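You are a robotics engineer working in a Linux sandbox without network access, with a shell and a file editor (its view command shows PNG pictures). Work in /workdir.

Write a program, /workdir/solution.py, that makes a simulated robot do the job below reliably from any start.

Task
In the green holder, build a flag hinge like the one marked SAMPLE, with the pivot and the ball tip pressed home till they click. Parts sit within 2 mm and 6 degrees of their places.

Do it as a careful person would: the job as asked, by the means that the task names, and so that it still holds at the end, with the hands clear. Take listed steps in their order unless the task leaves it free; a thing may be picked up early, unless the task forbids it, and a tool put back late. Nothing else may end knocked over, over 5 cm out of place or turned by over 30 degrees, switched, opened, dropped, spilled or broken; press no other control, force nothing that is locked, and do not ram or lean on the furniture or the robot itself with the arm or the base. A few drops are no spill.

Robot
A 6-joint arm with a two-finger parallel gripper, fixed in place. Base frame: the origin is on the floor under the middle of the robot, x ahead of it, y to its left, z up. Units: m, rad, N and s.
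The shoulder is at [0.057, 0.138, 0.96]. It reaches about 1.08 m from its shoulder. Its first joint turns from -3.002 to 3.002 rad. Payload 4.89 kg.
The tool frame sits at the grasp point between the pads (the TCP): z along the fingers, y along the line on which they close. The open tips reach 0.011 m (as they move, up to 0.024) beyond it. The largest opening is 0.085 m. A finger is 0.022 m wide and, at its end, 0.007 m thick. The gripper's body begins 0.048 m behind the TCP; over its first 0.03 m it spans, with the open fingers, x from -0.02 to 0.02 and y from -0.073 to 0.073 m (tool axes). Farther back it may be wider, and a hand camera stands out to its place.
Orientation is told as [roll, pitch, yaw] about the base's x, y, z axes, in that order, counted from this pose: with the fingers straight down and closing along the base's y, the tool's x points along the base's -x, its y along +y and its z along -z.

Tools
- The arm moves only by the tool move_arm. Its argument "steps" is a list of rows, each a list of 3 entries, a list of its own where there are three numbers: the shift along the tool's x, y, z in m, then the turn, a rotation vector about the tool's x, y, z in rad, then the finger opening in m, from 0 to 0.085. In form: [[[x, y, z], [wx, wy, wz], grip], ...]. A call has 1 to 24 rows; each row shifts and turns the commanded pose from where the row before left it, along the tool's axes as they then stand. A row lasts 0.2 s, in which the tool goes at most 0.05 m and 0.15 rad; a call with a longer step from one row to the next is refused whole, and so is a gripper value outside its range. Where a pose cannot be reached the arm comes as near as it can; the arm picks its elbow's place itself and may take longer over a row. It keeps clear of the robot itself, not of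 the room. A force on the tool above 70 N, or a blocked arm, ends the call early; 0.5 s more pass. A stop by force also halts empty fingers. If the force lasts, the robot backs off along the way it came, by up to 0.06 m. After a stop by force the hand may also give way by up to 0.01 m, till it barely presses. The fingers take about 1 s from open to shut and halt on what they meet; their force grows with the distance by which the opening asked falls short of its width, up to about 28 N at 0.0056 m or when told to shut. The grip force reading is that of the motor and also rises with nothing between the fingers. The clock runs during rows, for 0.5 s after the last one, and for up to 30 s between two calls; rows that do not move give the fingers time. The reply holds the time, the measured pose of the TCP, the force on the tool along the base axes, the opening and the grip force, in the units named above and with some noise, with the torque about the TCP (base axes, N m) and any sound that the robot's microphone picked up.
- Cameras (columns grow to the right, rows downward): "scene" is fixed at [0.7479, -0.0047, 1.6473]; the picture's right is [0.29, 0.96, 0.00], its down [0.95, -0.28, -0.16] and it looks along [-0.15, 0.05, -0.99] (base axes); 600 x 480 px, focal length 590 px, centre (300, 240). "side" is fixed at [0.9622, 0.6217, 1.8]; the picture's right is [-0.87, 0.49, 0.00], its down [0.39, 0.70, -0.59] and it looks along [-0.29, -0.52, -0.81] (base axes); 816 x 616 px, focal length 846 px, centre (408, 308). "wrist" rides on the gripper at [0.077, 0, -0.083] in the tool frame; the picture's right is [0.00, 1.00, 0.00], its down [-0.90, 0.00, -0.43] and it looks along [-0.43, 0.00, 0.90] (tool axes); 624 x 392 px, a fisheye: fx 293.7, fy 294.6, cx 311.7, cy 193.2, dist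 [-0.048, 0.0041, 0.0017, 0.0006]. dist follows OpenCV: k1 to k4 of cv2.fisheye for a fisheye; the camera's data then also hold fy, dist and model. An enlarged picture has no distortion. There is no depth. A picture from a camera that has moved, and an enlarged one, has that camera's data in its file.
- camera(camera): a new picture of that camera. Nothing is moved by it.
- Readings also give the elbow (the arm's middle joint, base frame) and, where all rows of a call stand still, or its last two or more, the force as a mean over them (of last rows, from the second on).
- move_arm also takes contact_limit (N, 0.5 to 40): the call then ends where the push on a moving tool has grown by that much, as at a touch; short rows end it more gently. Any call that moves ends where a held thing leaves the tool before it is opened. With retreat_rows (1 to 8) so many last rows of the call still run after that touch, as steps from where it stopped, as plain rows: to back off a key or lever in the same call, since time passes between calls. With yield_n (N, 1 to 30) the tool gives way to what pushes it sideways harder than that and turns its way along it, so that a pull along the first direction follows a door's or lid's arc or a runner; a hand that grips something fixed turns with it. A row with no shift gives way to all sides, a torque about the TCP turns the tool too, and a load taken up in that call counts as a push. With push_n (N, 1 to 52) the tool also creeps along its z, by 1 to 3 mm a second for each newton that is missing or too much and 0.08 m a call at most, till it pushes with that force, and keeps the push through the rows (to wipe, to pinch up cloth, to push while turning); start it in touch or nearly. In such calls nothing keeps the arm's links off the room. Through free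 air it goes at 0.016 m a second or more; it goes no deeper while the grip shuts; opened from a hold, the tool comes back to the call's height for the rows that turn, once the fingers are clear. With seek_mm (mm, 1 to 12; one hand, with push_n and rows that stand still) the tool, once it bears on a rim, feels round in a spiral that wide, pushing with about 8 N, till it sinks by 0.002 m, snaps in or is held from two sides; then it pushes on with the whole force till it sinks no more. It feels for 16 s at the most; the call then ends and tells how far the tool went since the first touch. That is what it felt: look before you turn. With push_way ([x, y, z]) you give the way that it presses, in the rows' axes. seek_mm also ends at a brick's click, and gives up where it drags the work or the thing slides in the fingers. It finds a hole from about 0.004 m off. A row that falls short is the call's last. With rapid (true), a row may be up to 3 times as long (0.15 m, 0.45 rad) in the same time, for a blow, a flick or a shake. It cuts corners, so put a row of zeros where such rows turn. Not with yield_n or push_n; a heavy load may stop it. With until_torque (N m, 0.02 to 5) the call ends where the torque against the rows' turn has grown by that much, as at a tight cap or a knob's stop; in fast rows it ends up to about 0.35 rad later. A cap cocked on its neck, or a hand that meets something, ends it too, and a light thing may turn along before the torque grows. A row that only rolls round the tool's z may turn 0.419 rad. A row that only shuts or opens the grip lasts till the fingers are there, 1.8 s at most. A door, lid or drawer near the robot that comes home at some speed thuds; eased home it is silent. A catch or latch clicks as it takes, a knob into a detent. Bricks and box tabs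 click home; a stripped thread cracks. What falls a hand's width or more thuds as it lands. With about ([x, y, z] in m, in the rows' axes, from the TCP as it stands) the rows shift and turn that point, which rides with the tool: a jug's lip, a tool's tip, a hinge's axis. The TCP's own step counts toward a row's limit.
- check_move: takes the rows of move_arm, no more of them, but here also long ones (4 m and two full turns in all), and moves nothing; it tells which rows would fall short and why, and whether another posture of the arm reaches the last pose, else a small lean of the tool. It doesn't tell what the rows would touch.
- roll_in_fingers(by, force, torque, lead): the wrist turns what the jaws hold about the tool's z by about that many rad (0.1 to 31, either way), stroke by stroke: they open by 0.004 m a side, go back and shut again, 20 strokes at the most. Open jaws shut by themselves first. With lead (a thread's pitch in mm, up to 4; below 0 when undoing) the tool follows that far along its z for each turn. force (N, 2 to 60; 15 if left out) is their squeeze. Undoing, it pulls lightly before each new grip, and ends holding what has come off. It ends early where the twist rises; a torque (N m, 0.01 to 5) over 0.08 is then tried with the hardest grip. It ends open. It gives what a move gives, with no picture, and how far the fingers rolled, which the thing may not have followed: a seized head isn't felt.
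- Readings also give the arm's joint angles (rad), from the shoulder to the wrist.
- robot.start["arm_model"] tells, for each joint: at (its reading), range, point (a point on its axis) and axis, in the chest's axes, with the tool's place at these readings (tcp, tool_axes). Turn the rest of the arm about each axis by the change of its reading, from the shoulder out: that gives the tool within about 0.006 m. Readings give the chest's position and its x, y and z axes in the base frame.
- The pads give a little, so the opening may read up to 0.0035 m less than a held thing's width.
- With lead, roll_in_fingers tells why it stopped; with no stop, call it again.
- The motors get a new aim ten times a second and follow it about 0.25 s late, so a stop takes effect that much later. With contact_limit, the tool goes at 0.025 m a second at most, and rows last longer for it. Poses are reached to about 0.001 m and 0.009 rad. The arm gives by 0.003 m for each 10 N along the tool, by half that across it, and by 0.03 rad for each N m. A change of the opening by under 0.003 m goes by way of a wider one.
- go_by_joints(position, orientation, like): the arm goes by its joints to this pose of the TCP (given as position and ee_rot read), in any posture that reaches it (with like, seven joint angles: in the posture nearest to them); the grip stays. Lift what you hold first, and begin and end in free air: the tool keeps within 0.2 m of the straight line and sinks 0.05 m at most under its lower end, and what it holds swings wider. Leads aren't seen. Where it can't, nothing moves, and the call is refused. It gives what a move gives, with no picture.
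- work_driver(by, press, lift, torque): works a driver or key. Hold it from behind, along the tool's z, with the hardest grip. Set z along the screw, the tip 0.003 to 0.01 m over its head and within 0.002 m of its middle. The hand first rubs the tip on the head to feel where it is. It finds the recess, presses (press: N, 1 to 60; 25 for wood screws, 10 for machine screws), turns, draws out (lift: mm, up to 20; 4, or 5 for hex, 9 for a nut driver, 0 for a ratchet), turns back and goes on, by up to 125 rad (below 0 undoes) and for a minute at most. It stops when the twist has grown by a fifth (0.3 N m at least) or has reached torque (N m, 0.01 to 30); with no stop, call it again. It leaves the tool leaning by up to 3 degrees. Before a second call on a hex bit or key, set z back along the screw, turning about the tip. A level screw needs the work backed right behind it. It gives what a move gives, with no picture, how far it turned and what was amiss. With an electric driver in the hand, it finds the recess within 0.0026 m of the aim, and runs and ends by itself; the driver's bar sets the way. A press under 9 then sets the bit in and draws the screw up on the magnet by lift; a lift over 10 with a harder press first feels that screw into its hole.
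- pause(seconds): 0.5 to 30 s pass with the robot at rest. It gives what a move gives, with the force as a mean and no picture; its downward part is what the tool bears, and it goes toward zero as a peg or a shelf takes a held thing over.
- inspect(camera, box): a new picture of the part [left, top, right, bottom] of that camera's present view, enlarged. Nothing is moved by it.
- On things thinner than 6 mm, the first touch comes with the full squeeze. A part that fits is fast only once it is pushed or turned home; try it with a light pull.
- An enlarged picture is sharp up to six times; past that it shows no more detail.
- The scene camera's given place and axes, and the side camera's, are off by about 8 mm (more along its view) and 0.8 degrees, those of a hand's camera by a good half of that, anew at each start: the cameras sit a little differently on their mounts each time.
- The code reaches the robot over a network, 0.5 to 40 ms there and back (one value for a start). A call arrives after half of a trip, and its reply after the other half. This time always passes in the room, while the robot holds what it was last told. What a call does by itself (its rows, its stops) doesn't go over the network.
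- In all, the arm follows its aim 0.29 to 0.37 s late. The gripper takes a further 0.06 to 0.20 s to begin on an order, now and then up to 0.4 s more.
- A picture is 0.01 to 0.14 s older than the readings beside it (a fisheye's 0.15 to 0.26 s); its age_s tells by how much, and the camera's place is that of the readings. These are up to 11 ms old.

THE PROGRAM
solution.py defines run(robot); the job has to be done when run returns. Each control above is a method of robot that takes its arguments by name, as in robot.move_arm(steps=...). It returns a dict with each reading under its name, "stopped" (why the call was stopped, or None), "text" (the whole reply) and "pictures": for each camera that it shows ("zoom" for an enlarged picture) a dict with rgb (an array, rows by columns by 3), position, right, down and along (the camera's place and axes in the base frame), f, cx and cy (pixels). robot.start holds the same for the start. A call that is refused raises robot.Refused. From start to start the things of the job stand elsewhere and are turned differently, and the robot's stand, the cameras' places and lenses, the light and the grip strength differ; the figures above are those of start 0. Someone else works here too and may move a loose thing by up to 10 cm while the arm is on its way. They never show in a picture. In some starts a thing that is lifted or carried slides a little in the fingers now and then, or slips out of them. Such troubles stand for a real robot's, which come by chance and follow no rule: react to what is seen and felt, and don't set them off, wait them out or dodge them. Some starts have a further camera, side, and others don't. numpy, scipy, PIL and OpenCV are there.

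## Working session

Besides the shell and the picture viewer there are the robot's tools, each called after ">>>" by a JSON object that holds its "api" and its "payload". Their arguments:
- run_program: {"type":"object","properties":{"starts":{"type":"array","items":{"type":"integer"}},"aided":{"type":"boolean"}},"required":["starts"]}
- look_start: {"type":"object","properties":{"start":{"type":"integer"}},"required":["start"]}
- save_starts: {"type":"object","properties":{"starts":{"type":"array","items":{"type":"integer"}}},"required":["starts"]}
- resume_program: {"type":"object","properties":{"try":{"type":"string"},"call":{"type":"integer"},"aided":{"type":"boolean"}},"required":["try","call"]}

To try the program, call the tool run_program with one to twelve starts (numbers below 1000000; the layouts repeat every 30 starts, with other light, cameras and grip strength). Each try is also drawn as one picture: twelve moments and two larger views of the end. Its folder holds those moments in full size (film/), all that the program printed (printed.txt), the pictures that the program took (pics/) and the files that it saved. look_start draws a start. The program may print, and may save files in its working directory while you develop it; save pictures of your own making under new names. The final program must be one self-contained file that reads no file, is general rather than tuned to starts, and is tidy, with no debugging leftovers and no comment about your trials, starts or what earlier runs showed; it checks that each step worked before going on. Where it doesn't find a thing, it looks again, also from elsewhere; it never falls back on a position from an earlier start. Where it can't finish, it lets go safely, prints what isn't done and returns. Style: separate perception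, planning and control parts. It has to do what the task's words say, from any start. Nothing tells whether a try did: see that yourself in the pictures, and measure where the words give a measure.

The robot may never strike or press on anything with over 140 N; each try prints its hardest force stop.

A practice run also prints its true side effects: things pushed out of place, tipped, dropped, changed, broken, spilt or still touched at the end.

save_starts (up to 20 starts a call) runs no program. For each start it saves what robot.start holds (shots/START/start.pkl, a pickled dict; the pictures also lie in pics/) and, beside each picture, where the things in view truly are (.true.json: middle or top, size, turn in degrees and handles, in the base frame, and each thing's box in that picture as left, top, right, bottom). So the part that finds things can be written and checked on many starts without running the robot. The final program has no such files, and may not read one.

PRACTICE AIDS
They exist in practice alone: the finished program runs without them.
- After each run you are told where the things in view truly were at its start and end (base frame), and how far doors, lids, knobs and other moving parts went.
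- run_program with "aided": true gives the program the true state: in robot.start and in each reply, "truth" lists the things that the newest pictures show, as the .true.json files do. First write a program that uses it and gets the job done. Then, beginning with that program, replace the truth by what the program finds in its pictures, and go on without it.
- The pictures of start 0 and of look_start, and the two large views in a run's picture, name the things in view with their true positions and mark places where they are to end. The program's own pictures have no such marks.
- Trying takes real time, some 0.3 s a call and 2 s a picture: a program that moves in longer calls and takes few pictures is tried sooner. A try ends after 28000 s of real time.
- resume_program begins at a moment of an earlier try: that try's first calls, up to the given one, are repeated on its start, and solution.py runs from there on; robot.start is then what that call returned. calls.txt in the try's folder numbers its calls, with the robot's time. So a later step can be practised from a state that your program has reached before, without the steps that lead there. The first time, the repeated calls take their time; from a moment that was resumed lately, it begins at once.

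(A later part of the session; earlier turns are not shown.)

View /workdir/pics/a.png

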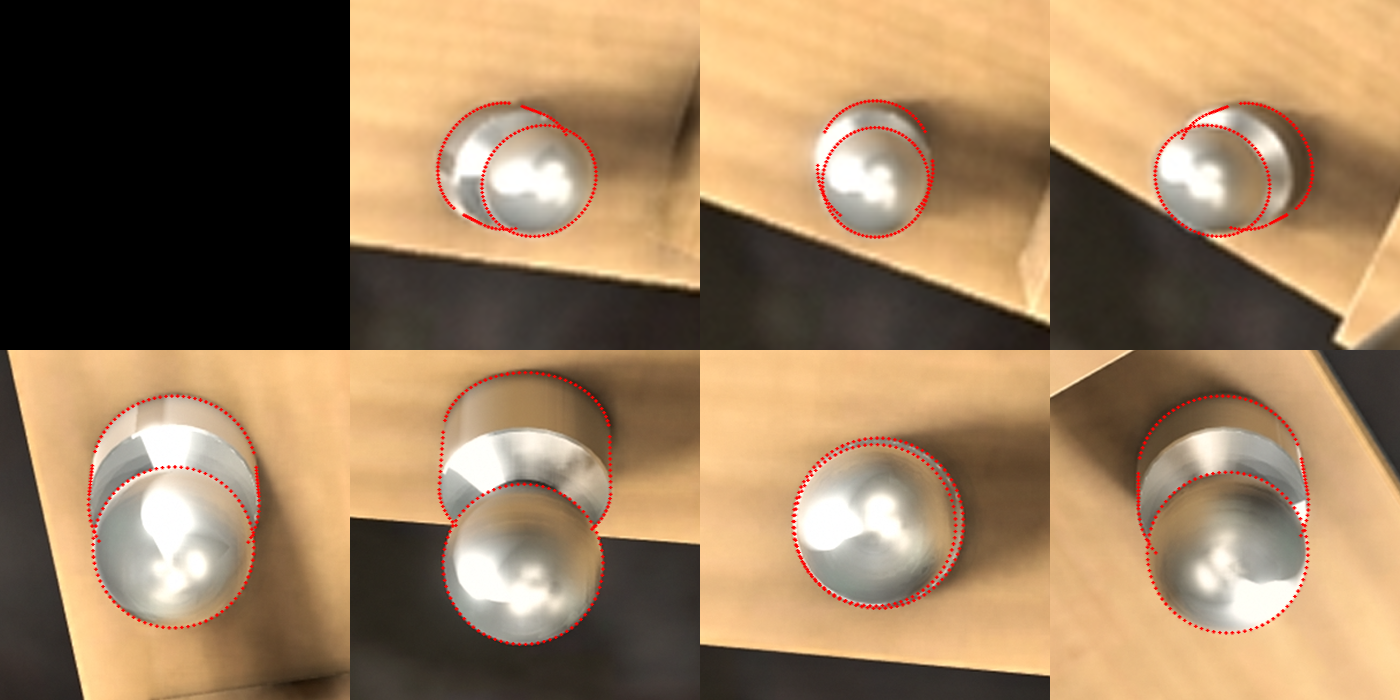

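```bash
cd /workdir; ls; ls dev; wc -l dev/*.py; cat dev/mk.sh; cat dev/s00_head.py dev/s01_models.py
```

```text
dev
pics
runs
shots
solution.py
start0
base.py
g1.py
g2.py
g3.py
g4.py
g5.py
g6.py
geo.py
lib.py
mk.sh
mount0.pkl
s00_head.py
s01_models.py
s02_fit.py
s03_find.py
s04_plan.py
s05_arm.py
s06_job.py
t1.py
t1b.py
t1c.py
t2.py
t3.py
t4.py
t5.py
t6.py
v.py
x_dev.py
x_e1.py
x_e2.py
x_survey.py
    44 dev/base.py
    60 dev/g1.py
    64 dev/g2.py
    10 dev/g3.py
    66 dev/g4.py
    12 dev/g5.py
    30 dev/g6.py
    50 dev/geo.py
    27 dev/lib.py
   277 dev/s00_head.py
   129 dev/s01_models.py
   282 dev/s02_fit.py
   196 dev/s03_find.py
   231 dev/s04_plan.py
    53 dev/s05_arm.py
   198 dev/s06_job.py
    12 dev/t1.py
    17 dev/t1b.py
     7 dev/t1c.py
    21 dev/t2.py
    12 dev/t3.py
     8 dev/t4.py
     5 dev/t5.py
    13 dev/t6.py
    15 dev/v.py
    60 dev/x_dev.py
    15 dev/x_e1.py
    22 dev/x_e2.py
    12 dev/x_survey.py
  1948 total
#!/bin/bash
# usage: mk.sh [extra files]  -> solution.py
cd /workdir/dev; cat s[0-9][0-9]_*.py "$@" > ../solution.py
"""Builds a flag hinge in the green holder.

From the bottom up the hinge is: short wing, pivot (pressed home), washer, ball race, washer,
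long wing (its leaf opposite the short one) and ball tip (pressed home).

The file has five parts: geometry and part models, perception, planning, control, and the job.
Lengths are in metres; a pose is a 4 x 4 matrix in the robot's base frame.
"""
import functools
import itertools

import cv2
import numpy as np
from scipy import ndimage
from scipy.optimize import least_squares
from scipy.spatial.transform import Rotation

MM = 1e-3
EX, EY, EZ = np.eye(3)


class Trouble(Exception):
    """A step did not work out; the caller may look again and retry."""


# ======================================================================================
# Geometry and part models
# ======================================================================================

def unit(v):
    v = np.asarray(v, float)
    return v / np.maximum(np.linalg.norm(v, axis=-1, keepdims=True), 1e-12)


def turn(vector):
    """Rotation matrix of a rotation vector."""
    return cv2.Rodrigues(np.array(vector, float))[0]


def turn_vector(rotation):
    return Rotation.from_matrix(rotation).as_rotvec()


def pose(rotation=None, at=(0, 0, 0)):
    out = np.eye(4)
    if rotation is not None:
        out[:3, :3] = rotation
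    out[:3, 3] = at
    return out


def inverse(p):
    return pose(p[:3, :3].T, -p[:3, :3].T @ p[:3, 3])


def carry(p, points):
    """The points, given in the frame p, in the frame that p is given in."""
    return np.asarray(points, float) @ p[:3, :3].T + p[:3, 3]


def shifted(p, by):
    return pose(p[:3, :3], p[:3, 3] + by)


def frame(z, x):
    """Rotation with this z axis whose x axis is as near to x as can be."""
    z = unit(z)
    x = unit(np.asarray(x, float) - z * np.dot(x, z))
    return np.column_stack([x, np.cross(z, x), z])


def level(angle):
    return np.array([np.cos(angle), np.sin(angle), 0.0])


def heading(v):
    return float(np.arctan2(v[1], v[0]))


def wrap(angle):
    return (angle + np.pi) % (2 * np.pi) - np.pi


def angle_between(a, b):
    return float(np.arccos(np.clip(np.dot(unit(a), unit(b)), -1, 1)))


def tilt(p):
    return angle_between(p[:3, 2], EZ)


def gap(a, b):
    """Distance and angle between two poses."""
    return (float(np.linalg.norm(a[:3, 3] - b[:3, 3])),
            float(np.linalg.norm(turn_vector(a[:3, :3].T @ b[:3, :3]))))


def between(a, b, share):
    rotation = a[:3, :3] @ turn(share * turn_vector(a[:3, :3].T @ b[:3, :3]))
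    return pose(rotation, a[:3, 3] + share * (b[:3, 3] - a[:3, 3]))


class Shape:
    """A rigid thing in its own frame, described in millimetres.

    It holds sampled edges with the normals of the faces that meet there, turned surfaces whose
    outlines depend on the viewpoint, and convex solids for hiding edges and keeping clear.
    """

    def __init__(self, name, spacing=1.5):
        self.name = name
        self.spacing = spacing
        self.edges = np.zeros((0, 4, 3))    # point, tangent and two face normals
        self.sharp = np.zeros(0, bool)      # a rounded edge shows only as an outline
        self.cones = []                     # r0, z0, r1, z1 about the z axis
        self.balls = []                     # radius, height of the centre
        self.solids = []                    # outward normals, offsets, centre, bounding radius
        self.skin = np.zeros((0, 3))        # points spread over the surface

    def _add_edges(self, points, tangents, first, second, sharp=True):
        self.sharp = np.append(self.sharp, [sharp] * len(points))
        rows = np.broadcast_arrays(points * MM, unit(tangents), unit(first), unit(second))
        self.edges = np.concatenate([self.edges, np.stack(rows, axis=1)])

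    def _add_solid(self, normals, offsets, skin):
        centre = (skin.min(0) + skin.max(0)) / 2
        radius = np.linalg.norm(skin - centre, axis=1).max()
        self.solids.append((np.array(normals, float), np.array(offsets, float) * MM,
                            centre * MM, radius * MM))
        self.skin = np.concatenate([self.skin, skin * MM])

    def line(self, a, b, first, second):
        a, b = np.array(a, float), np.array(b, float)
        count = max(2, round(np.linalg.norm(b - a) / self.spacing))
        share = (np.arange(count)[:, None] + 0.5) / count
        self._add_edges(a + share * (b - a), b - a, first, second)
        return self

    def circle(self, radius, centre, first, second, axis=EZ, sharp=True):
        """A round edge; the face normals are given as (outward, along the axis)."""
        count = max(10, round(2 * np.pi * radius / (0.7 * self.spacing)))
        angles = (np.arange(count) + 0.5) * 2 * np.pi / count
        out = np.column_stack([np.cos(angles), np.sin(angles), 0 * angles]) @ frame(axis, EX).T
        self._add_edges(np.array(centre, float) + radius * out, np.cross(axis, out),
                        first[0] * out + first[1] * axis, second[0] * out + second[1] * axis, sharp)
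        return self

    def rod(self, radius, z0, z1, x=0.0, y=0.0):
        """A solid cylinder along z."""
        out = np.array([level(a) for a in np.arange(16) * np.pi / 8])
        heights = np.linspace(z0, z1, int((z1 - z0) / 6) + 2)
        skin = np.concatenate([radius * out + [x, y, z] for z in heights])
        self._add_solid([*out, EZ, -EZ], [*(radius + out @ [x, y, 0]), z1, -z0], skin)
        return self

    def block(self, xs, ys, zs):
        """A solid box."""
        axes = [np.linspace(a, b, int((b - a) / 6) + 2) for a, b in (xs, ys, zs)]
        grid = np.stack(np.meshgrid(*axes), -1).reshape(-1, 3)
        low, high = np.array([xs, ys, zs], float).T
        outer = (np.isclose(grid, low) | np.isclose(grid, high)).any(axis=1)
        self._add_solid([*np.eye(3), *-np.eye(3)], [*high, *-low], grid[outer])
        return self

    def box(self, xs, ys, zs, without=()):
        """A solid box with its edges, less those of the faces named like '-z' in without."""
        spans = np.array([xs, ys, zs], float)
        for i, j in ((0, 1), (0, 2), (1, 2)):
            for u, v in itertools.product((0, 1), repeat=2):
                if {"-+"[u] + "xyz"[i], "-+"[v] + "xyz"[j]} & set(without):
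                    continue
                ends = spans.T.copy()
                ends[:, i], ends[:, j] = spans[i, u], spans[j, v]
                self.line(*ends, np.eye(3)[i] * (2 * u - 1), np.eye(3)[j] * (2 * v - 1))
        return self.block(xs, ys, zs)

    def turned(self, profile):
        """The edges and outlines of a profile of (radius, z), run with the material on its left."""
        profile = np.array(profile, float)
        steps = np.diff(profile, axis=0)
        normals = unit(np.column_stack([steps[:, 1], -steps[:, 0]]))
        for i in range(1, len(profile) - 1):
            first, second = normals[i - 1:i + 1]
            self.circle(profile[i, 0], (0, 0, profile[i, 1]), first, second, sharp=min(first[0], second[0]) < 0.5)
        for i, step in enumerate(steps):
            if step[1] > 2.5:
                self.cones.append(np.concatenate(profile[i:i + 2]) * MM)
        return self

    def ball(self, radius, z):
        self.balls.append((radius * MM, z * MM))
        out = unit([d for d in itertools.product((-1, 0, 1), repeat=3) if any(d)])
        self._add_solid(out, 0.96 * radius + out[:, 2] * z, radius * out + [0, 0, z])
        return self

    def bounds(self):
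        """The middle of the finished shape and its radius about that."""
        middle = (self.skin.min(0) + self.skin.max(0)) / 2
        return middle, float(np.linalg.norm(self.skin - middle, axis=1).max())

    def outline(self, eye):
        """Points and tangents of the edges and outlines that face an eye in the shape's frame."""
        rays = unit(eye - self.edges[:, 0])
        faces = np.einsum("ij,ikj->ik", rays, self.edges[:, 2:])
        facing = (faces.max(axis=1) > 0.06) & (self.sharp | (faces.min(axis=1) < 0))
        points, tangents = [self.edges[facing, 0]], [self.edges[facing, 1]]
        away, bearing = np.hypot(eye[0], eye[1]), heading(eye)
        for r0, z0, r1, z1 in self.cones:
            grazing = r0 + (r1 - r0) * (eye[2] - z0) / (z1 - z0)
            if abs(grazing) < 0.95 * away:
                count = max(2, round((z1 - z0) / MM / self.spacing))
                share = (np.arange(count)[:, None] + 0.5) / count
                for side in (-1, 1):
                    out = level(bearing + side * np.arccos(grazing / away))
                    a, b = r0 * out + z0 * EZ, r1 * out + z1 * EZ
                    points.append(a + share * (b - a))
                    tangents.append(np.tile(unit(b - a), (count, 1)))
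        for radius, z in self.balls:
            ray = eye - z * EZ
            sine = radius / np.linalg.norm(ray)
            axes = frame(ray, np.cross(ray, [0.3, 0.5, 0.1]))
            angles = np.arange(0, 2 * np.pi, 0.7 * self.spacing * MM / radius)
            out = np.column_stack([np.cos(angles), np.sin(angles)]) @ axes[:, :2].T
            points.append(z * EZ + radius * (sine * axes[:, 2] + np.sqrt(1 - sine ** 2) * out))
            tangents.append(np.cross(axes[:, 2], out))
        return np.concatenate(points), np.concatenate(tangents)

    def hides(self, points, eye, shrink):
        """Which points the solids, made smaller by shrink, hide from the eye (own frame)."""
        hidden = np.zeros(len(points), bool)
        rays = eye - points
        for normals, offsets, centre, radius in self.solids:
            if (normals @ eye - offsets).max() < 12 * MM:
                continue    # the camera's own housing
            near = np.flatnonzero(np.linalg.norm(np.cross(unit(rays), centre - points), axis=1) < radius)
            room = offsets - shrink - points[near] @ normals.T
            rate = rays[near] @ normals.T
            limit = room / np.where(np.abs(rate) < 1e-12, 1e-12, rate)
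            enter = np.where(rate <= -1e-12, limit, 0).max(axis=1, initial=0)
            leave = np.where(rate > -1e-12, limit, 1).min(axis=1, initial=1)
            hidden[near[enter < leave]] = True
        return hidden

    def distance(self, points):
        """Lower bound of each point's distance from the solids (own frame); negative inside."""
        return np.min([(points @ n.T - d).max(axis=1) for n, d, _, _ in self.solids], axis=0)


class Body:
    """A shape at a pose."""

    def __init__(self, shape, where, quality=0.0):
        self.shape, self.pose, self.quality = shape, where, quality

    @property
    def at(self):
        return self.pose[:3, 3]

    @property
    def middle(self):
        return carry(self.pose, self.shape.bounds[0])

    @property
    def radius(self):
        return self.shape.bounds[1]

    def skin(self):
        return carry(self.pose, self.shape.skin)

    def distance(self, points):
        return self.shape.distance(carry(inverse(self.pose), points))

    def within(self, outer):
        """The body, given in the frame outer, in the frame that outer is given in."""
        return Body(self.shape, outer @ self.pose, self.quality)


KNUCKLE = 46            # height of a wing's knuckle, mm
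BORE_FLOOR = 11         # height of the bottom of the short wing's blind bore, mm
PIVOT_LENGTH = 105
BOARD_TOP = 10          # thickness of the wooden boards, mm
HOLDER_FLOOR = 8        # thickness of the holder's base, mm
HOLDER_WALL = 16


def wing_shape(name, length, leaf, holes, blind):
    """Knuckle along z from its lower end, leaf along x."""
    mouth = [(6.25, KNUCKLE), (5.25, KNUCKLE - 1), (5.25, KNUCKLE - 2)]
    foot = [(0, 0)] if blind else [(r, KNUCKLE - z) for r, z in mouth[::-1]]
    shape = Shape(name).turned([*foot, (10, 0), (10, KNUCKLE), *mouth]).rod(10, 0, KNUCKLE)
    shape.box((10, length), (-2, 2), leaf, without=["-x"])
    for (x, z), side in itertools.product(holes, (-1, 1)):
        shape.circle(2.9, (x, 2 * side, z), (0, side), (0, side), EY)
    if blind:
        shape.circle(10, (0, 0, BORE_FLOOR), (1, 0), (1, 0))
    return shape


def ring_shape(name, radius, height):
    profile = [(5.25, 1), (5.8, 0), (radius, 0), (radius, height), (5.8, height), (5.25, height - 1)]
    return Shape(name, 1.0).turned(profile).rod(radius, 0, height)


def pivot_shape():
    shape = Shape("pivot").turned([(0, 0), (3.8, 0), (5, 1.2), (5, 94), (4.3, 95), (0, 95)])
    shape.turned([(3.5, 95), (3.5, 103.7), (2.3, PIVOT_LENGTH), (0, PIVOT_LENGTH)])
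    return shape.rod(5, 0, 95).rod(3.5, 95, PIVOT_LENGTH)


def tip_shape():
    shape = Shape("ball tip", 1.0).turned([(3.7, 1), (4.4, 0), (10, 0), (10, 9.7), (8, 11.2)])
    return shape.rod(10, 0, 10).ball(9, 21.3)


def holder_shape():
    """Origin on the floor of the pocket under the knuckle's axis, x along the leaf's slot."""
    shape = Shape("holder", 2.0).box((-41.8, 79.8), (-23.8, 23.8), (-HOLDER_FLOOR, 0))
    wall = (0, HOLDER_WALL + 0.2)
    for side in (-1, 1):
        shape.box((-10.25, 10.25), sorted((12.4 * side, 18 * side)), wall, without=["-z"])
        shape.box((22.3, 48.4), sorted((4.35 * side, 18 * side)), wall, without=["-z"])
        shape.box(sorted((19 + 31.5 * side, 19 + 37 * side)), (-18, 18), wall, without=["-z"])
        for x0, x1 in ((-18, 10), (22, 56)):
            shape.line((x0, 18 * side, 0), (x1, 18 * side, 0), side * EY, side * EY)
        shape.line((19 + 37 * side, -18, 0), (19 + 37 * side, 18, 0), side * EX, side * EX)
        bolt = [[19 + 50.1 * side, 0, 4] + 6.1 * level(np.pi * (2 * i + 1) / 6) for i in range(7)]
        for a, b in itertools.pairwise(bolt):
            shape.line(a, b, EZ, EZ)
        shape.rod(6, 0, 4, x=19 + 50.1 * side)
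    return shape


RING_PEGS = [(-46, -22, 20), (0, -22, 20), (46, -22, 20)]     # seats on the parts board, mm
PIVOT_SOCKET = (-35, 27, BOARD_TOP)


def parts_board_shape():
    shape = Shape("parts board", 3.0).box((-70, 70), (-50, 50), (0, BOARD_TOP), without=["-z"])
    shape.box((-50, -20), (12, 42), (BOARD_TOP, 45.3), without=["-z"])
    for x, y, z in RING_PEGS:
        shape.rod(7, BOARD_TOP, z, x, y)
    return shape


def peg_board_shape():
    shape = Shape("peg board", 3.0).box((-62, 62), (-50, 50), (0, BOARD_TOP), without=["-z"])
    return shape.circle(4.3, (35, 24, 36), (0, 1), (0, 1)).rod(4.5, BOARD_TOP, 36, 35, 24)


def sample_shape():
    """Origin on the bench under the hinge's axis, x along the short wing's leaf."""
    foot = 30
    shape = Shape("sample", 3.0).box((-80, 57), (-20, 20), (0, foot), without=["-z"])
    shape.turned([(10, foot), (10, foot + 116), (8, foot + 117.5)]).rod(10, foot, foot + 116)
    shape.box((10, 48), (-2, 2), (foot, foot + 46), without=["-x", "-z"])
    shape.box((-78, -10), (-2, 2), (foot + 64, foot + 102), without=["+x"])
    return shape.ball(9, foot + 127.3)


SHORT = wing_shape("short wing", 48, (0, KNUCKLE), [(34.2, 12), (34.2, 34)], blind=True)
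LONG = wing_shape("long wing", 78, (4, 42), [(30.2, 23), (64.4, 13), (64.4, 33)], blind=False)
WASHER = ring_shape("washer", 9.7, 3)
RACE = ring_shape("ball race", 10, 7.6)
PIVOT = pivot_shape()
TIP = tip_shape()
HOLDER = holder_shape()
PARTS_BOARD = parts_board_shape()
PEG_BOARD = peg_board_shape()
SAMPLE = sample_shape()
WINGS = (SHORT, LONG)
RINGS = (WASHER, RACE)
ROUND = (WASHER, RACE, PIVOT, TIP)

# The hinge from the bottom up: each part with the height of its lower end in the holder, mm.
HINGE = [(SHORT, 0), (PIVOT, BORE_FLOOR), (WASHER, 46), (RACE, 49), (WASHER, 57), (LONG, 60),
         (TIP, 106)]

WIDEST = 0.085          # largest finger opening
PAD = 11                # half the width of a finger, mm


def finger_reach(opening):
    """How far the finger tips stand out beyond the TCP."""
    return np.sqrt(57.15 ** 2 - max(opening / MM / 2 - 6.2, 0) ** 2) * MM - 33.15 * MM


@functools.lru_cache(maxsize=None)
def hand_shape(opening_mm):
    """The gripper with its camera and the last link of the arm, in the tool frame."""
    tip, half = finger_reach(opening_mm * MM) / MM, opening_mm / 2
    shape = Shape("hand")
    for side in (-1, 1):
        def across(inner, outer):
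            return sorted((side * inner, side * outer))
        shape.block((-PAD, PAD), across(half, half + 7), (tip - 38, tip))
        shape.block((-8, 8), across(half + 7, half + 13), (tip - 38, tip - 7))
        shape.block((-18, 18), across(half + 2, half + 29), (tip - 56, tip - 38))
    shape.block((-20, 20), (-58 - half * 0.4, 58 + half * 0.4), (-100, -48))
    shape.block((-55, -30), (-16, 16), (-126, -84)).block((38, 101), (-16, 16), (-132, -84))
    return shape.rod(40, -215, -100)


def hand(tool, opening):
    return Body(hand_shape(round(opening / MM)), tool)
```

```bash
cd /workdir; cat dev/s02_fit.py dev/s03_find.py
```

```text
# ======================================================================================
# Perception: pictures, and fitting shapes to their edges
# ======================================================================================

NOMINAL_MOUNT = pose(frame([-0.4303, 0, 0.9027], EY), [0.0769, 0, -0.0829])
BINS = 8                # number of edge directions that are told apart
PICTURE_JITTER = 0.12 * MM


class Mount:
    """The wrist camera's pose in the tool frame; all its pictures share one."""

    def __init__(self):
        self.pose = NOMINAL_MOUNT.copy()


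def gradients(rgb, blur):
    """Colour structure tensor (xx, xy, yy) and the strength that counts as an edge."""
    smooth = cv2.GaussianBlur(rgb.astype(np.float32), (0, 0), blur)
    gx, gy = (cv2.Sobel(smooth, cv2.CV_32F, *d, scale=0.125) for d in ((1, 0), (0, 1)))
    tensor = np.dstack([(gx * gx).mean(2), (gx * gy).mean(2), (gy * gy).mean(2)])
    strength = np.sqrt(tensor[::3, ::3, 0] + tensor[::3, ::3, 2])
    return tensor, max(1.3, 2.2 * float(np.median(strength[strength > 0.01])))


def edge_maps(rgb, tolerance, valid=None):
    """For each edge direction, how near each pixel is to such an edge (0 to 255)."""
    tensor, floor = gradients(rgb, 0.8)
    xx, xy, yy = cv2.split(tensor)
    strength = np.sqrt(xx + yy)
    angle = 0.5 * np.arctan2(2 * xy, xx - yy)
    steps = [(16 * strength * f(angle)).astype(np.int16) for f in (np.cos, np.sin)]
    ridge = cv2.Canny(*steps, 16 * floor, 16 * floor, L2gradient=True) > 0
    ridge &= strength > 1.5 * cv2.GaussianBlur(strength, (0, 0), 4) - 6
    if valid is not None:
        ridge &= valid
    maps = np.zeros((BINS, *ridge.shape), np.uint8)
    for k in range(BINS):
        along = ridge & (np.abs(np.cos(angle - k * np.pi / BINS)) > np.cos(0.85 * np.pi / BINS))
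        for edges, worth in ((along, 150), (along & (strength > 2.5 * floor), 255)):
            away = cv2.distanceTransform((~edges).astype(np.uint8), cv2.DIST_L2, 3)
            near = worth * np.clip(1 - (np.minimum(away, tolerance) / tolerance) ** 2, 0, 1)
            maps[k] = np.maximum(maps[k], near.astype(np.uint8))
    return maps


def direction_bin(normals):
    return np.round(np.arctan2(normals[:, 1], normals[:, 0]) * BINS / np.pi).astype(int) % BINS


class View:
    """An undistorted picture from the wrist camera."""

    def __init__(self, picture, tool, opening, mount):
        self.rgb, self.f = picture["rgb"], picture["f"]
        self.centre = np.array([picture["cx"], picture["cy"]]) - 0.5
        self.size = np.array(self.rgb.shape[1::-1])
        self.tool, self.opening, self.mount = tool, opening, mount
        self.hand = hand(tool, opening)
        self.tensor, self.floor = gradients(self.rgb, 0.9)
        self._maps = {}

    @property
    def eye(self):
        return self.tool @ self.mount.pose

    def project(self, points):
        local = carry(inverse(self.eye), points)
        return self.f * local[..., :2] / np.maximum(local[..., 2:], 1e-3) + self.centre

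    def inside(self, pixels, margin=2):
        return ((pixels > margin) & (pixels < self.size - 1 - margin)).all(axis=-1)

    def scale(self, point):
        """Pixels per metre at a point."""
        return self.f / max(carry(inverse(self.eye), point)[2], 1e-3)

    def unhidden(self, points, others):
        eye = self.eye[:3, 3]
        seen = np.ones(len(points), bool)
        for other in (self.hand, *others):
            back = inverse(other.pose)
            shrink = -0.2 * MM if other is self.hand else 0.6 * MM
            seen &= ~other.shape.hides(carry(back, points), carry(back, eye), shrink)
        return seen

    def outline(self, body, others=()):
        """The body's visible edge points (own frame), their pixels and their picture normals."""
        eye = carry(inverse(body.pose), self.eye[:3, 3])
        points, tangents = body.shape.outline(eye)
        world = carry(body.pose, points)
        pixels = self.project(world)
        step = self.project(world + MM * tangents @ body.pose[:3, :3].T) - pixels
        keep = self.inside(pixels) & (np.linalg.norm(step, axis=1) > 0.2 * MM * self.scale(body.at))
        keep[keep] = ~body.shape.hides(points[keep], eye, 1.1 * MM)
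        keep[keep] = self.unhidden(world[keep], others)
        return points[keep], pixels[keep], unit(step[keep])[:, ::-1] * [-1, 1]

    def edges_across(self, pixels, normals, reach):
        """Offsets and weights of the three best edges along each normal, within reach pixels."""
        steps = np.arange(-int(reach) - 1, int(reach) + 2)
        grid = (pixels[:, None] + steps[:, None] * normals[:, None]).astype(np.float32)
        xx, xy, yy = cv2.split(cv2.remap(self.tensor, grid, None, cv2.INTER_LINEAR))
        nx, ny = normals[:, :1], normals[:, 1:]
        across = nx * nx * xx + 2 * nx * ny * xy + ny * ny * yy
        strength = np.sqrt(np.maximum(across - 3 * (xx + yy - across), 0))
        before, here, after = strength[:, :-2], strength[:, 1:-1], strength[:, 2:]
        peak = (here >= before) & (here > after) & (here > self.floor)
        offset = steps[1:-1] + 0.5 * (before - after) / np.minimum(before - 2 * here + after, -1e-6)
        weight = np.where(peak, np.minimum(here / (10 * self.floor), 1) ** 0.6, 0)
        best = np.argsort(-weight * np.exp(-(steps[1:-1] / reach) ** 2), axis=1)[:, :3]
        weight = np.take_along_axis(weight, best, 1)
        return np.where(weight > 0, np.take_along_axis(offset, best, 1), 0), weight

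    def maps(self, point, tolerance):
        """Edge maps for things near a point, and the factor by which they are reduced."""
        scale = self.scale(point)
        factor = min(1.0, round(2.5 / (scale * MM), 1) or 0.1)
        key = factor, max(2, round(tolerance * scale * factor))
        if key not in self._maps:
            small = cv2.resize(self.rgb, None, fx=factor, fy=factor, interpolation=cv2.INTER_AREA)
            self._maps[key] = edge_maps(small, key[1])
        return self._maps[key], factor

    def colours(self, points, others=()):
        """The colours at those of the points that are in view."""
        pixels = self.project(points)
        pixels = np.round(pixels[self.inside(pixels) & self.unhidden(points, others)]).astype(int)
        return self.rgb[pixels[:, 1], pixels[:, 0]].astype(float)


def shift_scores(views, body, shifts, others=(), tolerance=1.2 * MM):
    """For each shift of the body, the share of its outline that falls on edges."""
    total, count = np.zeros(len(shifts)), 1e-9
    for view in views:
        points, _, normals = view.outline(body, others)
        if len(points) < 8:
            continue
        pick = np.linspace(0, len(points) - 1, min(len(points), 140)).astype(int)
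        maps, factor = view.maps(body.middle, tolerance)
        pixels = (view.project(carry(body.pose, points[pick]) + shifts[:, None]) + 0.5) * factor
        pixels = np.clip(pixels.astype(int), 0, np.array(maps.shape[:0:-1]) - 1)
        total += maps[direction_bin(normals[pick]), pixels[..., 1], pixels[..., 0]].sum(axis=1) / 255
        count += len(pick)
    return total / count


def lattice(spans, step, axes=np.eye(3)):
    """Shifts on a grid that runs from -span to span along each of the axes (columns)."""
    ticks = [np.arange(-int(span / step), int(span / step) + 1) * step for span in spans]
    return np.stack(np.meshgrid(*ticks), -1).reshape(-1, 3) @ axes.T


def best_shift(views, body, shifts, others=()):
    scores = shift_scores(views, body, shifts, others)
    best = int(np.argmax(scores - 2 * np.linalg.norm(shifts, axis=1)))
    return Body(body.shape, shifted(body.pose, shifts[best]), float(scores[best]))


class Matches:
    """Edge points of a body in one view, with the picture's edges near them."""

    def __init__(self, view, body, reach, others=()):
        self.view = view
        self.points, self.pixels, self.normals = view.outline(body, others)
        self.scale = view.scale(body.middle)
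        self.reach = max(2.5, reach * self.scale)
        self.offsets = self.weights = np.zeros((0, 3))
        if len(self.points):
            self.offsets, self.weights = view.edges_across(self.pixels, self.normals, self.reach)

    def pull(self, where, jitter, sharpness):
        """Residuals (pixels), their weights, and their gradients by the points' places."""
        eye = self.view.eye
        world = carry(where, self.points)
        local = carry(inverse(eye), world)
        moved = self.view.project(world) + jitter * self.scale - self.pixels
        misses = (moved * self.normals).sum(axis=1)[:, None] - self.offsets
        spread = max(0.6, self.reach / sharpness)
        belief = self.weights * np.exp(-0.5 * (misses / spread) ** 2)
        total = belief.sum(axis=1) + 1e-12
        residuals = (belief * misses).sum(axis=1) / total
        weights = total / (total + 0.15) / (4 * spread ** 2)
        depthwise = -(self.normals * local[:, :2]).sum(axis=1) / local[:, 2]
        slopes = np.column_stack([self.normals, depthwise]) * (self.view.f / local[:, 2:])
        return world, residuals, weights, slopes @ eye[:3, :3].T

    def support(self):
        """How many of the points have an edge right at them."""
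        close = np.abs(self.offsets) < max(1.2, 0.3 * MM * self.scale)
        return float(np.minimum((self.weights * close).max(axis=1, initial=0) * 2.5, 1).sum())


class Doubt:
    """How far a body may be from its guessed pose: along and about three axes (columns).

    The axes meet at a point of the body (own frame), by default its middle.
    """

    def __init__(self, along, about, axes=np.eye(3), point=None):
        self.axes, self.point = axes, point
        self.weights = 1 / np.concatenate([np.broadcast_to(along, 3), np.broadcast_to(about, 3)]) ** 2

    def centre(self, body):
        return body.middle if self.point is None else carry(body.pose, self.point)


def adjust(matches, body, guess, doubt, jitters, mount=None, sharpness=(2, 2.5, 3, 4, 5)):
    """Gauss-Newton steps on the body's pose, each picture's small jitter and perhaps the mount."""
    size = 12 + jitters.size
    prior = np.concatenate([doubt.weights, [(8 * MM) ** -2] * 3, [0.015 ** -2] * 3,
                            [PICTURE_JITTER ** -2] * jitters.size])
    for sharp in sharpness:
        middle = doubt.centre(body)
        state = np.zeros(size)
        state[:3] = (middle - doubt.centre(guess)) @ doubt.axes
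        state[3:6] = turn_vector(body.pose[:3, :3] @ guess.pose[:3, :3].T) @ doubt.axes
        state[12:] = jitters.ravel()
        if mount:
            error = inverse(NOMINAL_MOUNT) @ mount.pose
            state[6:12] = [*error[:3, 3], *turn_vector(error[:3, :3])]
        normal, right = np.diag(prior), -prior * state
        for i, match in enumerate(matches):
            world, residuals, weights, slopes = match.pull(body.pose, jitters[i], sharp)
            jacobian = np.zeros((len(world), size))
            jacobian[:, :3] = slopes @ doubt.axes
            jacobian[:, 3:6] = np.cross(world - middle, slopes) @ doubt.axes
            jacobian[:, 12 + 2 * i:14 + 2 * i] = match.normals * match.scale
            if mount:
                eye = match.view.eye
                jacobian[:, 6:9] = -slopes @ eye[:3, :3]
                jacobian[:, 9:12] = -np.cross(world - eye[:3, 3], slopes) @ eye[:3, :3]
            normal += jacobian.T @ (jacobian * weights[:, None])
            right -= jacobian.T @ (weights * residuals)
        step = np.linalg.solve(normal, right)
        rotation = turn(doubt.axes @ step[3:6])
        body = Body(body.shape, pose(rotation @ body.pose[:3, :3],
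                                     middle + rotation @ (body.at - middle) + doubt.axes @ step[:3]))
        jitters += step[12:].reshape(-1, 2)
        if mount:
            mount.pose = mount.pose @ pose(turn(step[9:12]), step[6:9])
    return body


def quality(views, body, others=()):
    """The share of the body's visible outline that the pictures show."""
    matches = [Matches(view, body, 0.5 * MM, others) for view in views]
    return sum(m.support() for m in matches) / max(sum(len(m.points) for m in matches), 30)


def fit(views, start, doubt, others=(), reaches=(2.0, 1.2, 0.7, 0.5), guess=None):
    """The pose near start at which the shape's outline lies best on the pictures' edges."""
    body, jitters = start, np.zeros((len(views), 2))
    for reach in reaches:
        matches = [Matches(view, body, reach * MM, others) for view in views]
        body = adjust(matches, body, guess or start, doubt, jitters)
    body.quality = quality(views, body, others)
    return body


def calibrate(views, holders, mount):
    """Sets the mount from the holder as fitted in each view alone; returns the holder."""
    guess = Body(HOLDER, pose(turn(EZ * heading(holders[0].pose[:3, 0])), holders[0].at))
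    points = HOLDER.skin[::40]
    pixels = [view.project(carry(holder.pose, points)) for view, holder in zip(views, holders)]

    def misses(x):
        mount.pose = NOMINAL_MOUNT @ pose(turn(x[3:6]), x[:3])
        world = carry(shifted(guess.pose @ pose(turn(EZ * x[9])), x[6:9]), points)
        return np.concatenate([(view.project(world) - seen).ravel() for view, seen in zip(views, pixels)]
                              + [x[:3] / (4 * MM), x[3:6] / 0.008])

    x = least_squares(misses, np.zeros(10)).x
    misses(x)
    holder = Body(HOLDER, shifted(guess.pose @ pose(turn(EZ * x[9])), x[6:9]))
    doubt, jitters = Doubt(20 * MM, (0.002, 0.002, 0.2)), np.zeros((len(views), 2))
    for reach in (1.2, 0.8, 0.6, 0.5):
        matches = [Matches(view, holder, reach * MM) for view in views]
        holder = adjust(matches, holder, guess, doubt, jitters, mount)
    holder.quality = quality(views, holder)
    return holder

# ======================================================================================
# Perception: searching the bench
# ======================================================================================

CELL = 2 * MM


class Layers:
    """The level edges that several views show, laid onto level planes round a point.

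    An edge gathers the votes of all views only on the plane at its true height.
    """

    def __init__(self, views, centre, half):
        self.views, self.height = views, centre[2]
        self.corner = centre[:2] - half
        self.size = np.round(2 * np.asarray(half) / CELL * np.ones(2)).astype(int)
        self.plans = [self._plan(view) for view in views]
        self.at = functools.cache(self._layer)

    def _plan(self, view):
        """The view's edge maps as if all that it shows lay on the lowest plane."""
        square = np.array([[0, 0], [200, 0], [200, 200], [0, 200]], np.float32)
        foot = view.eye[:3, 3] + view.eye[:3, 2] * (self.height - view.eye[2, 3]) / view.eye[2, 2]
        start = foot[:2] - 0.4
        places = np.column_stack([foot[:2] + (square - 100) * MM, [self.height] * 4])
        warp = cv2.getPerspectiveTransform(square + 300, view.project(places).astype(np.float32))
        smooth = cv2.GaussianBlur(view.rgb, (0, 0), max(0.01, 0.4 * (view.scale(foot) * MM - 1)))
        flags = cv2.WARP_INVERSE_MAP | cv2.INTER_LINEAR
        picture = cv2.warpPerspective(smooth, warp, (800, 800), flags=flags, borderMode=cv2.BORDER_REPLICATE)
        grid = np.stack([*np.meshgrid(*(start[:, None] + (np.arange(100) * 8 + 3.5) * MM)),
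                         np.full((100, 100), self.height)], -1).reshape(-1, 3)
        valid = view.inside(view.project(grid), 6) & view.unhidden(grid, ())
        valid = cv2.resize(valid.reshape(100, 100).astype(np.uint8), (800, 800), interpolation=cv2.INTER_NEAREST)
        maps = edge_maps(picture, 3.5, valid > 0) * valid
        return start, np.dstack([*maps, valid])

    def _layer(self, step):
        """Votes by edge direction on the plane so many cells above the lowest."""
        total = np.zeros((*self.size[::-1], BINS + 1), np.float32)
        for view, (start, plan) in zip(self.views, self.plans):
            eye = view.eye[:3, 3]
            spread = (eye[2] - self.height) / (eye[2] - self.height - step * CELL)
            offset = (eye[:2] + spread * (self.corner - eye[:2]) - start) / MM
            warp = np.column_stack([np.eye(2) * spread * CELL / MM, offset])
            total += cv2.warpAffine(plan, warp, tuple(self.size), flags=cv2.WARP_INVERSE_MAP)
        votes = total[..., :BINS] - 0.6 * total[..., :BINS].mean(axis=2, keepdims=True)
        votes /= total[..., BINS:] + 0.3
        return np.pad(np.moveaxis(votes, 2, 0), ((0, 0), (64, 64), (64, 64))).astype(np.int16)

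    def scores(self, body):
        """For each cell, the best score and yaw of the body when it is moved there and turned."""
        eye = carry(inverse(body.pose), body.middle + 0.5 * EZ)
        points, tangents = body.shape.outline(eye)
        keep = (np.abs(tangents @ body.pose[2, :3]) < 0.45) & ~body.shape.hides(points, eye, 1.1 * MM)
        pick = np.flatnonzero(keep)[np.linspace(0, keep.sum() - 1, 70).astype(int)]
        points, tangents = carry(body.pose, points[pick]), tangents[pick] @ body.pose[:3, :3].T
        layers = [self.at(round(z / CELL)) for z in points[:, 2]]
        is_round = body.shape in ROUND and tilt(body.pose) < 0.1
        count = 1 if is_round else int(2 * np.pi * np.hypot(*points.T[:2]).max() / (4.5 * MM))
        best, yaws = np.zeros(self.size[::-1], np.int16), np.zeros(self.size[::-1], np.float32)
        width, depth = self.size
        for yaw in np.arange(count) * 2 * np.pi / count:
            cells = np.round(points @ turn(yaw * EZ).T[:, :2] / CELL).astype(int) + 64
            bins = direction_bin(tangents @ turn((yaw + np.pi / 2) * EZ).T)
            total = np.zeros_like(best)
            for layer, k, (x, y) in zip(layers, bins, cells):
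                total += layer[k, y:y + depth, x:x + width]
            yaws[total > best] = yaw
            np.maximum(best, total, out=best)
        return best / (255 * len(points)), yaws

    def guesses(self, shape, count, stances=None):
        """The likeliest places of a shape, best first."""
        bodies = stances or resting(shape)
        scores, yaws = (np.array(part) for part in zip(*map(self.scores, bodies)))
        best = scores.max(axis=0)
        peaks = np.argwhere((best == ndimage.maximum_filter(best, 7)) & (best > 0.1))
        for y, x in sorted(peaks, key=lambda cell: -best[tuple(cell)])[:count]:
            k = scores[:, y, x].argmax()
            place = pose(turn(yaws[k, y, x] * EZ), [*(self.corner + np.array([x, y]) * CELL), self.height])
            yield Body(shape, place @ bodies[k].pose, best[y, x])


def rested(shape, rotation, lift=0.0):
    """The shape so turned, with its middle over the origin and its lowest point at z = lift."""
    body = Body(shape, pose(rotation))
    return Body(shape, pose(rotation, [*-body.middle[:2], lift - body.skin()[:, 2].min()]))


def resting(shape):
    """The ways in which a shape may rest on the bench or on a board, apart from its yaw."""
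    upright, over = np.eye(3), turn(np.pi * EX)
    lying = [turn(side * np.pi / 2 * EX) for side in (1, -1)]
    if shape is SHORT:
        flat = [upright, over] + [turn(0.167 * EY) @ r for r in lying]
        leaning = [turn(pitch * EY) for pitch in (-0.3, -0.16, 0.16, 0.3)]
    elif shape is LONG:
        flat = [turn(0.058 * EY), turn(0.103 * EY) @ lying[0]]
        leaning = [turn(pitch * EY) for pitch in (-0.17, -0.06, 0.17, 0.28)]
    elif shape in ROUND:
        flat = {PIVOT: lying[:1], TIP: [upright, lying[0]]}.get(shape, [upright])
        leaning = []
    else:
        return [rested(shape, upright)]
    return ([rested(shape, r, lift) for r in flat for lift in (0, BOARD_TOP * MM)]
            + [rested(shape, r) for r in leaning])


def has_colour(views, body, others):
    """Whether the body's upper side shows the colour of its material."""
    skin = body.skin()
    top = skin[skin[:, 2] > skin[:, 2].max() - 3 * MM] if body.shape in RINGS else skin[::5]
    top = top + 0.25 * (body.middle - top) * [1, 1, 0]
    colours = np.concatenate([view.colours(top, others) for view in views])
    if len(colours) < 4:
        return False
    red, green, blue = np.median(colours + 5, axis=0)
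    if body.shape is HOLDER:
        return green > 1.2 * red and green > 1.03 * blue
    if body.shape in RINGS:
        return (green > 165 or min(red, green) > 1.35 * blue) == (body.shape is WASHER)
    return True


def overlaps(body, others, depth=2.5 * MM):
    """Whether the body shares its place with one of the others."""
    skin = body.skin()
    inner = np.concatenate([skin, (skin + body.middle) / 2])
    for other in others:
        apart = np.linalg.norm(other.middle - body.middle)
        if body.shape in ROUND and other.shape in ROUND and apart < 14 * MM:
            return True
        socket = body.shape is PIVOT and other.shape is PARTS_BOARD and tilt(body.pose) < 0.2
        if apart < other.radius + body.radius and not socket and np.mean(other.distance(inner) < -depth) > 0.06:
            return True
    return False


def right_way_up(body):
    """The body turned over if it is upside down and looks the same either way."""
    if body.shape in (LONG, *RINGS) and body.pose[2, 2] < 0:
        return Body(body.shape, body.pose @ pose(turn(np.pi * EX), 2 * body.shape.bounds[0] * EZ), body.quality)
    return body


def either_end(views, wing, others):
    """The short wing or the same turned end for end, whichever explains more edges."""
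    def evidence(body):
        matches = [Matches(view, body, 0.5 * MM, others) for view in views]
        return sum(m.support() - 0.35 * len(m.points) for m in matches)

    turned = Body(SHORT, wing.pose @ pose(turn(np.pi * EX), KNUCKLE * MM * EZ), wing.quality)
    return max((wing, turned), key=evidence)


def best_of(views, guesses, others, enough):
    """The guess that, once fitted, the views bear out best; None if none is good enough."""
    found = []
    for guess in guesses:
        seen = [view for view in views if view.inside(view.project(guess.middle), -20)]
        loose = guess.shape in (*WINGS, *ROUND)
        doubt = Doubt(5 * MM, 0.1 if loose else (0.005, 0.005, 0.1))
        if seen and not overlaps(guess, others, 4 * MM):
            body = fit(seen, guess, doubt, others, reaches=(4, 3, 2, 1.5))
            if body.quality > enough and not overlaps(body, others) and has_colour(seen, body, others):
                found.append(either_end(seen, body, others) if body.shape is SHORT else body)
    return right_way_up(max(found, key=lambda body: body.quality)) if found else None


def places_on(board, shape):
    """Where the parts board keeps parts of a shape."""
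    seats = RING_PEGS if shape in RINGS else [PIVOT_SOCKET] if shape is PIVOT else []
    return [Body(shape, board.pose @ pose(None, np.array(seat) * MM)) for seat in seats]


class Eyes:
    """Takes enlarged pictures with the wrist camera."""

    def __init__(self, robot, arm):
        self.robot, self.arm, self.mount = robot, arm, Mount()
        self.lens = robot.start["pictures"]["wrist"]

    def look(self, point, radius):
        """A view of a ball round a point, from where the arm stands."""
        ray = carry(inverse(self.arm.tool @ self.mount.pose), point)
        angle, size = angle_between(ray, EZ), np.array(self.lens["rgb"].shape[1::-1])
        bent = angle * np.polyval([*self.lens["dist"][::-1], 1], angle ** 2)
        middle = np.array([self.lens["cx"], self.lens["cy"]]) + self.lens["f"] * bent * unit(ray[:2])
        half = np.clip(self.lens["f"] * np.arctan(radius / np.linalg.norm(ray)), 52, 150)
        middle = np.clip(middle, half, size - half)
        box = [int(edge) for edge in (*(middle - half), *(middle + half))]
        picture = self.robot.inspect(camera="wrist", box=box)["pictures"]["zoom"]
        rotation = frame(picture["along"], picture["right"]) @ NOMINAL_MOUNT[:3, :3].T
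        return View(picture, pose(rotation, self.arm.tool[:3, 3]), self.arm.opening, self.mount)
```

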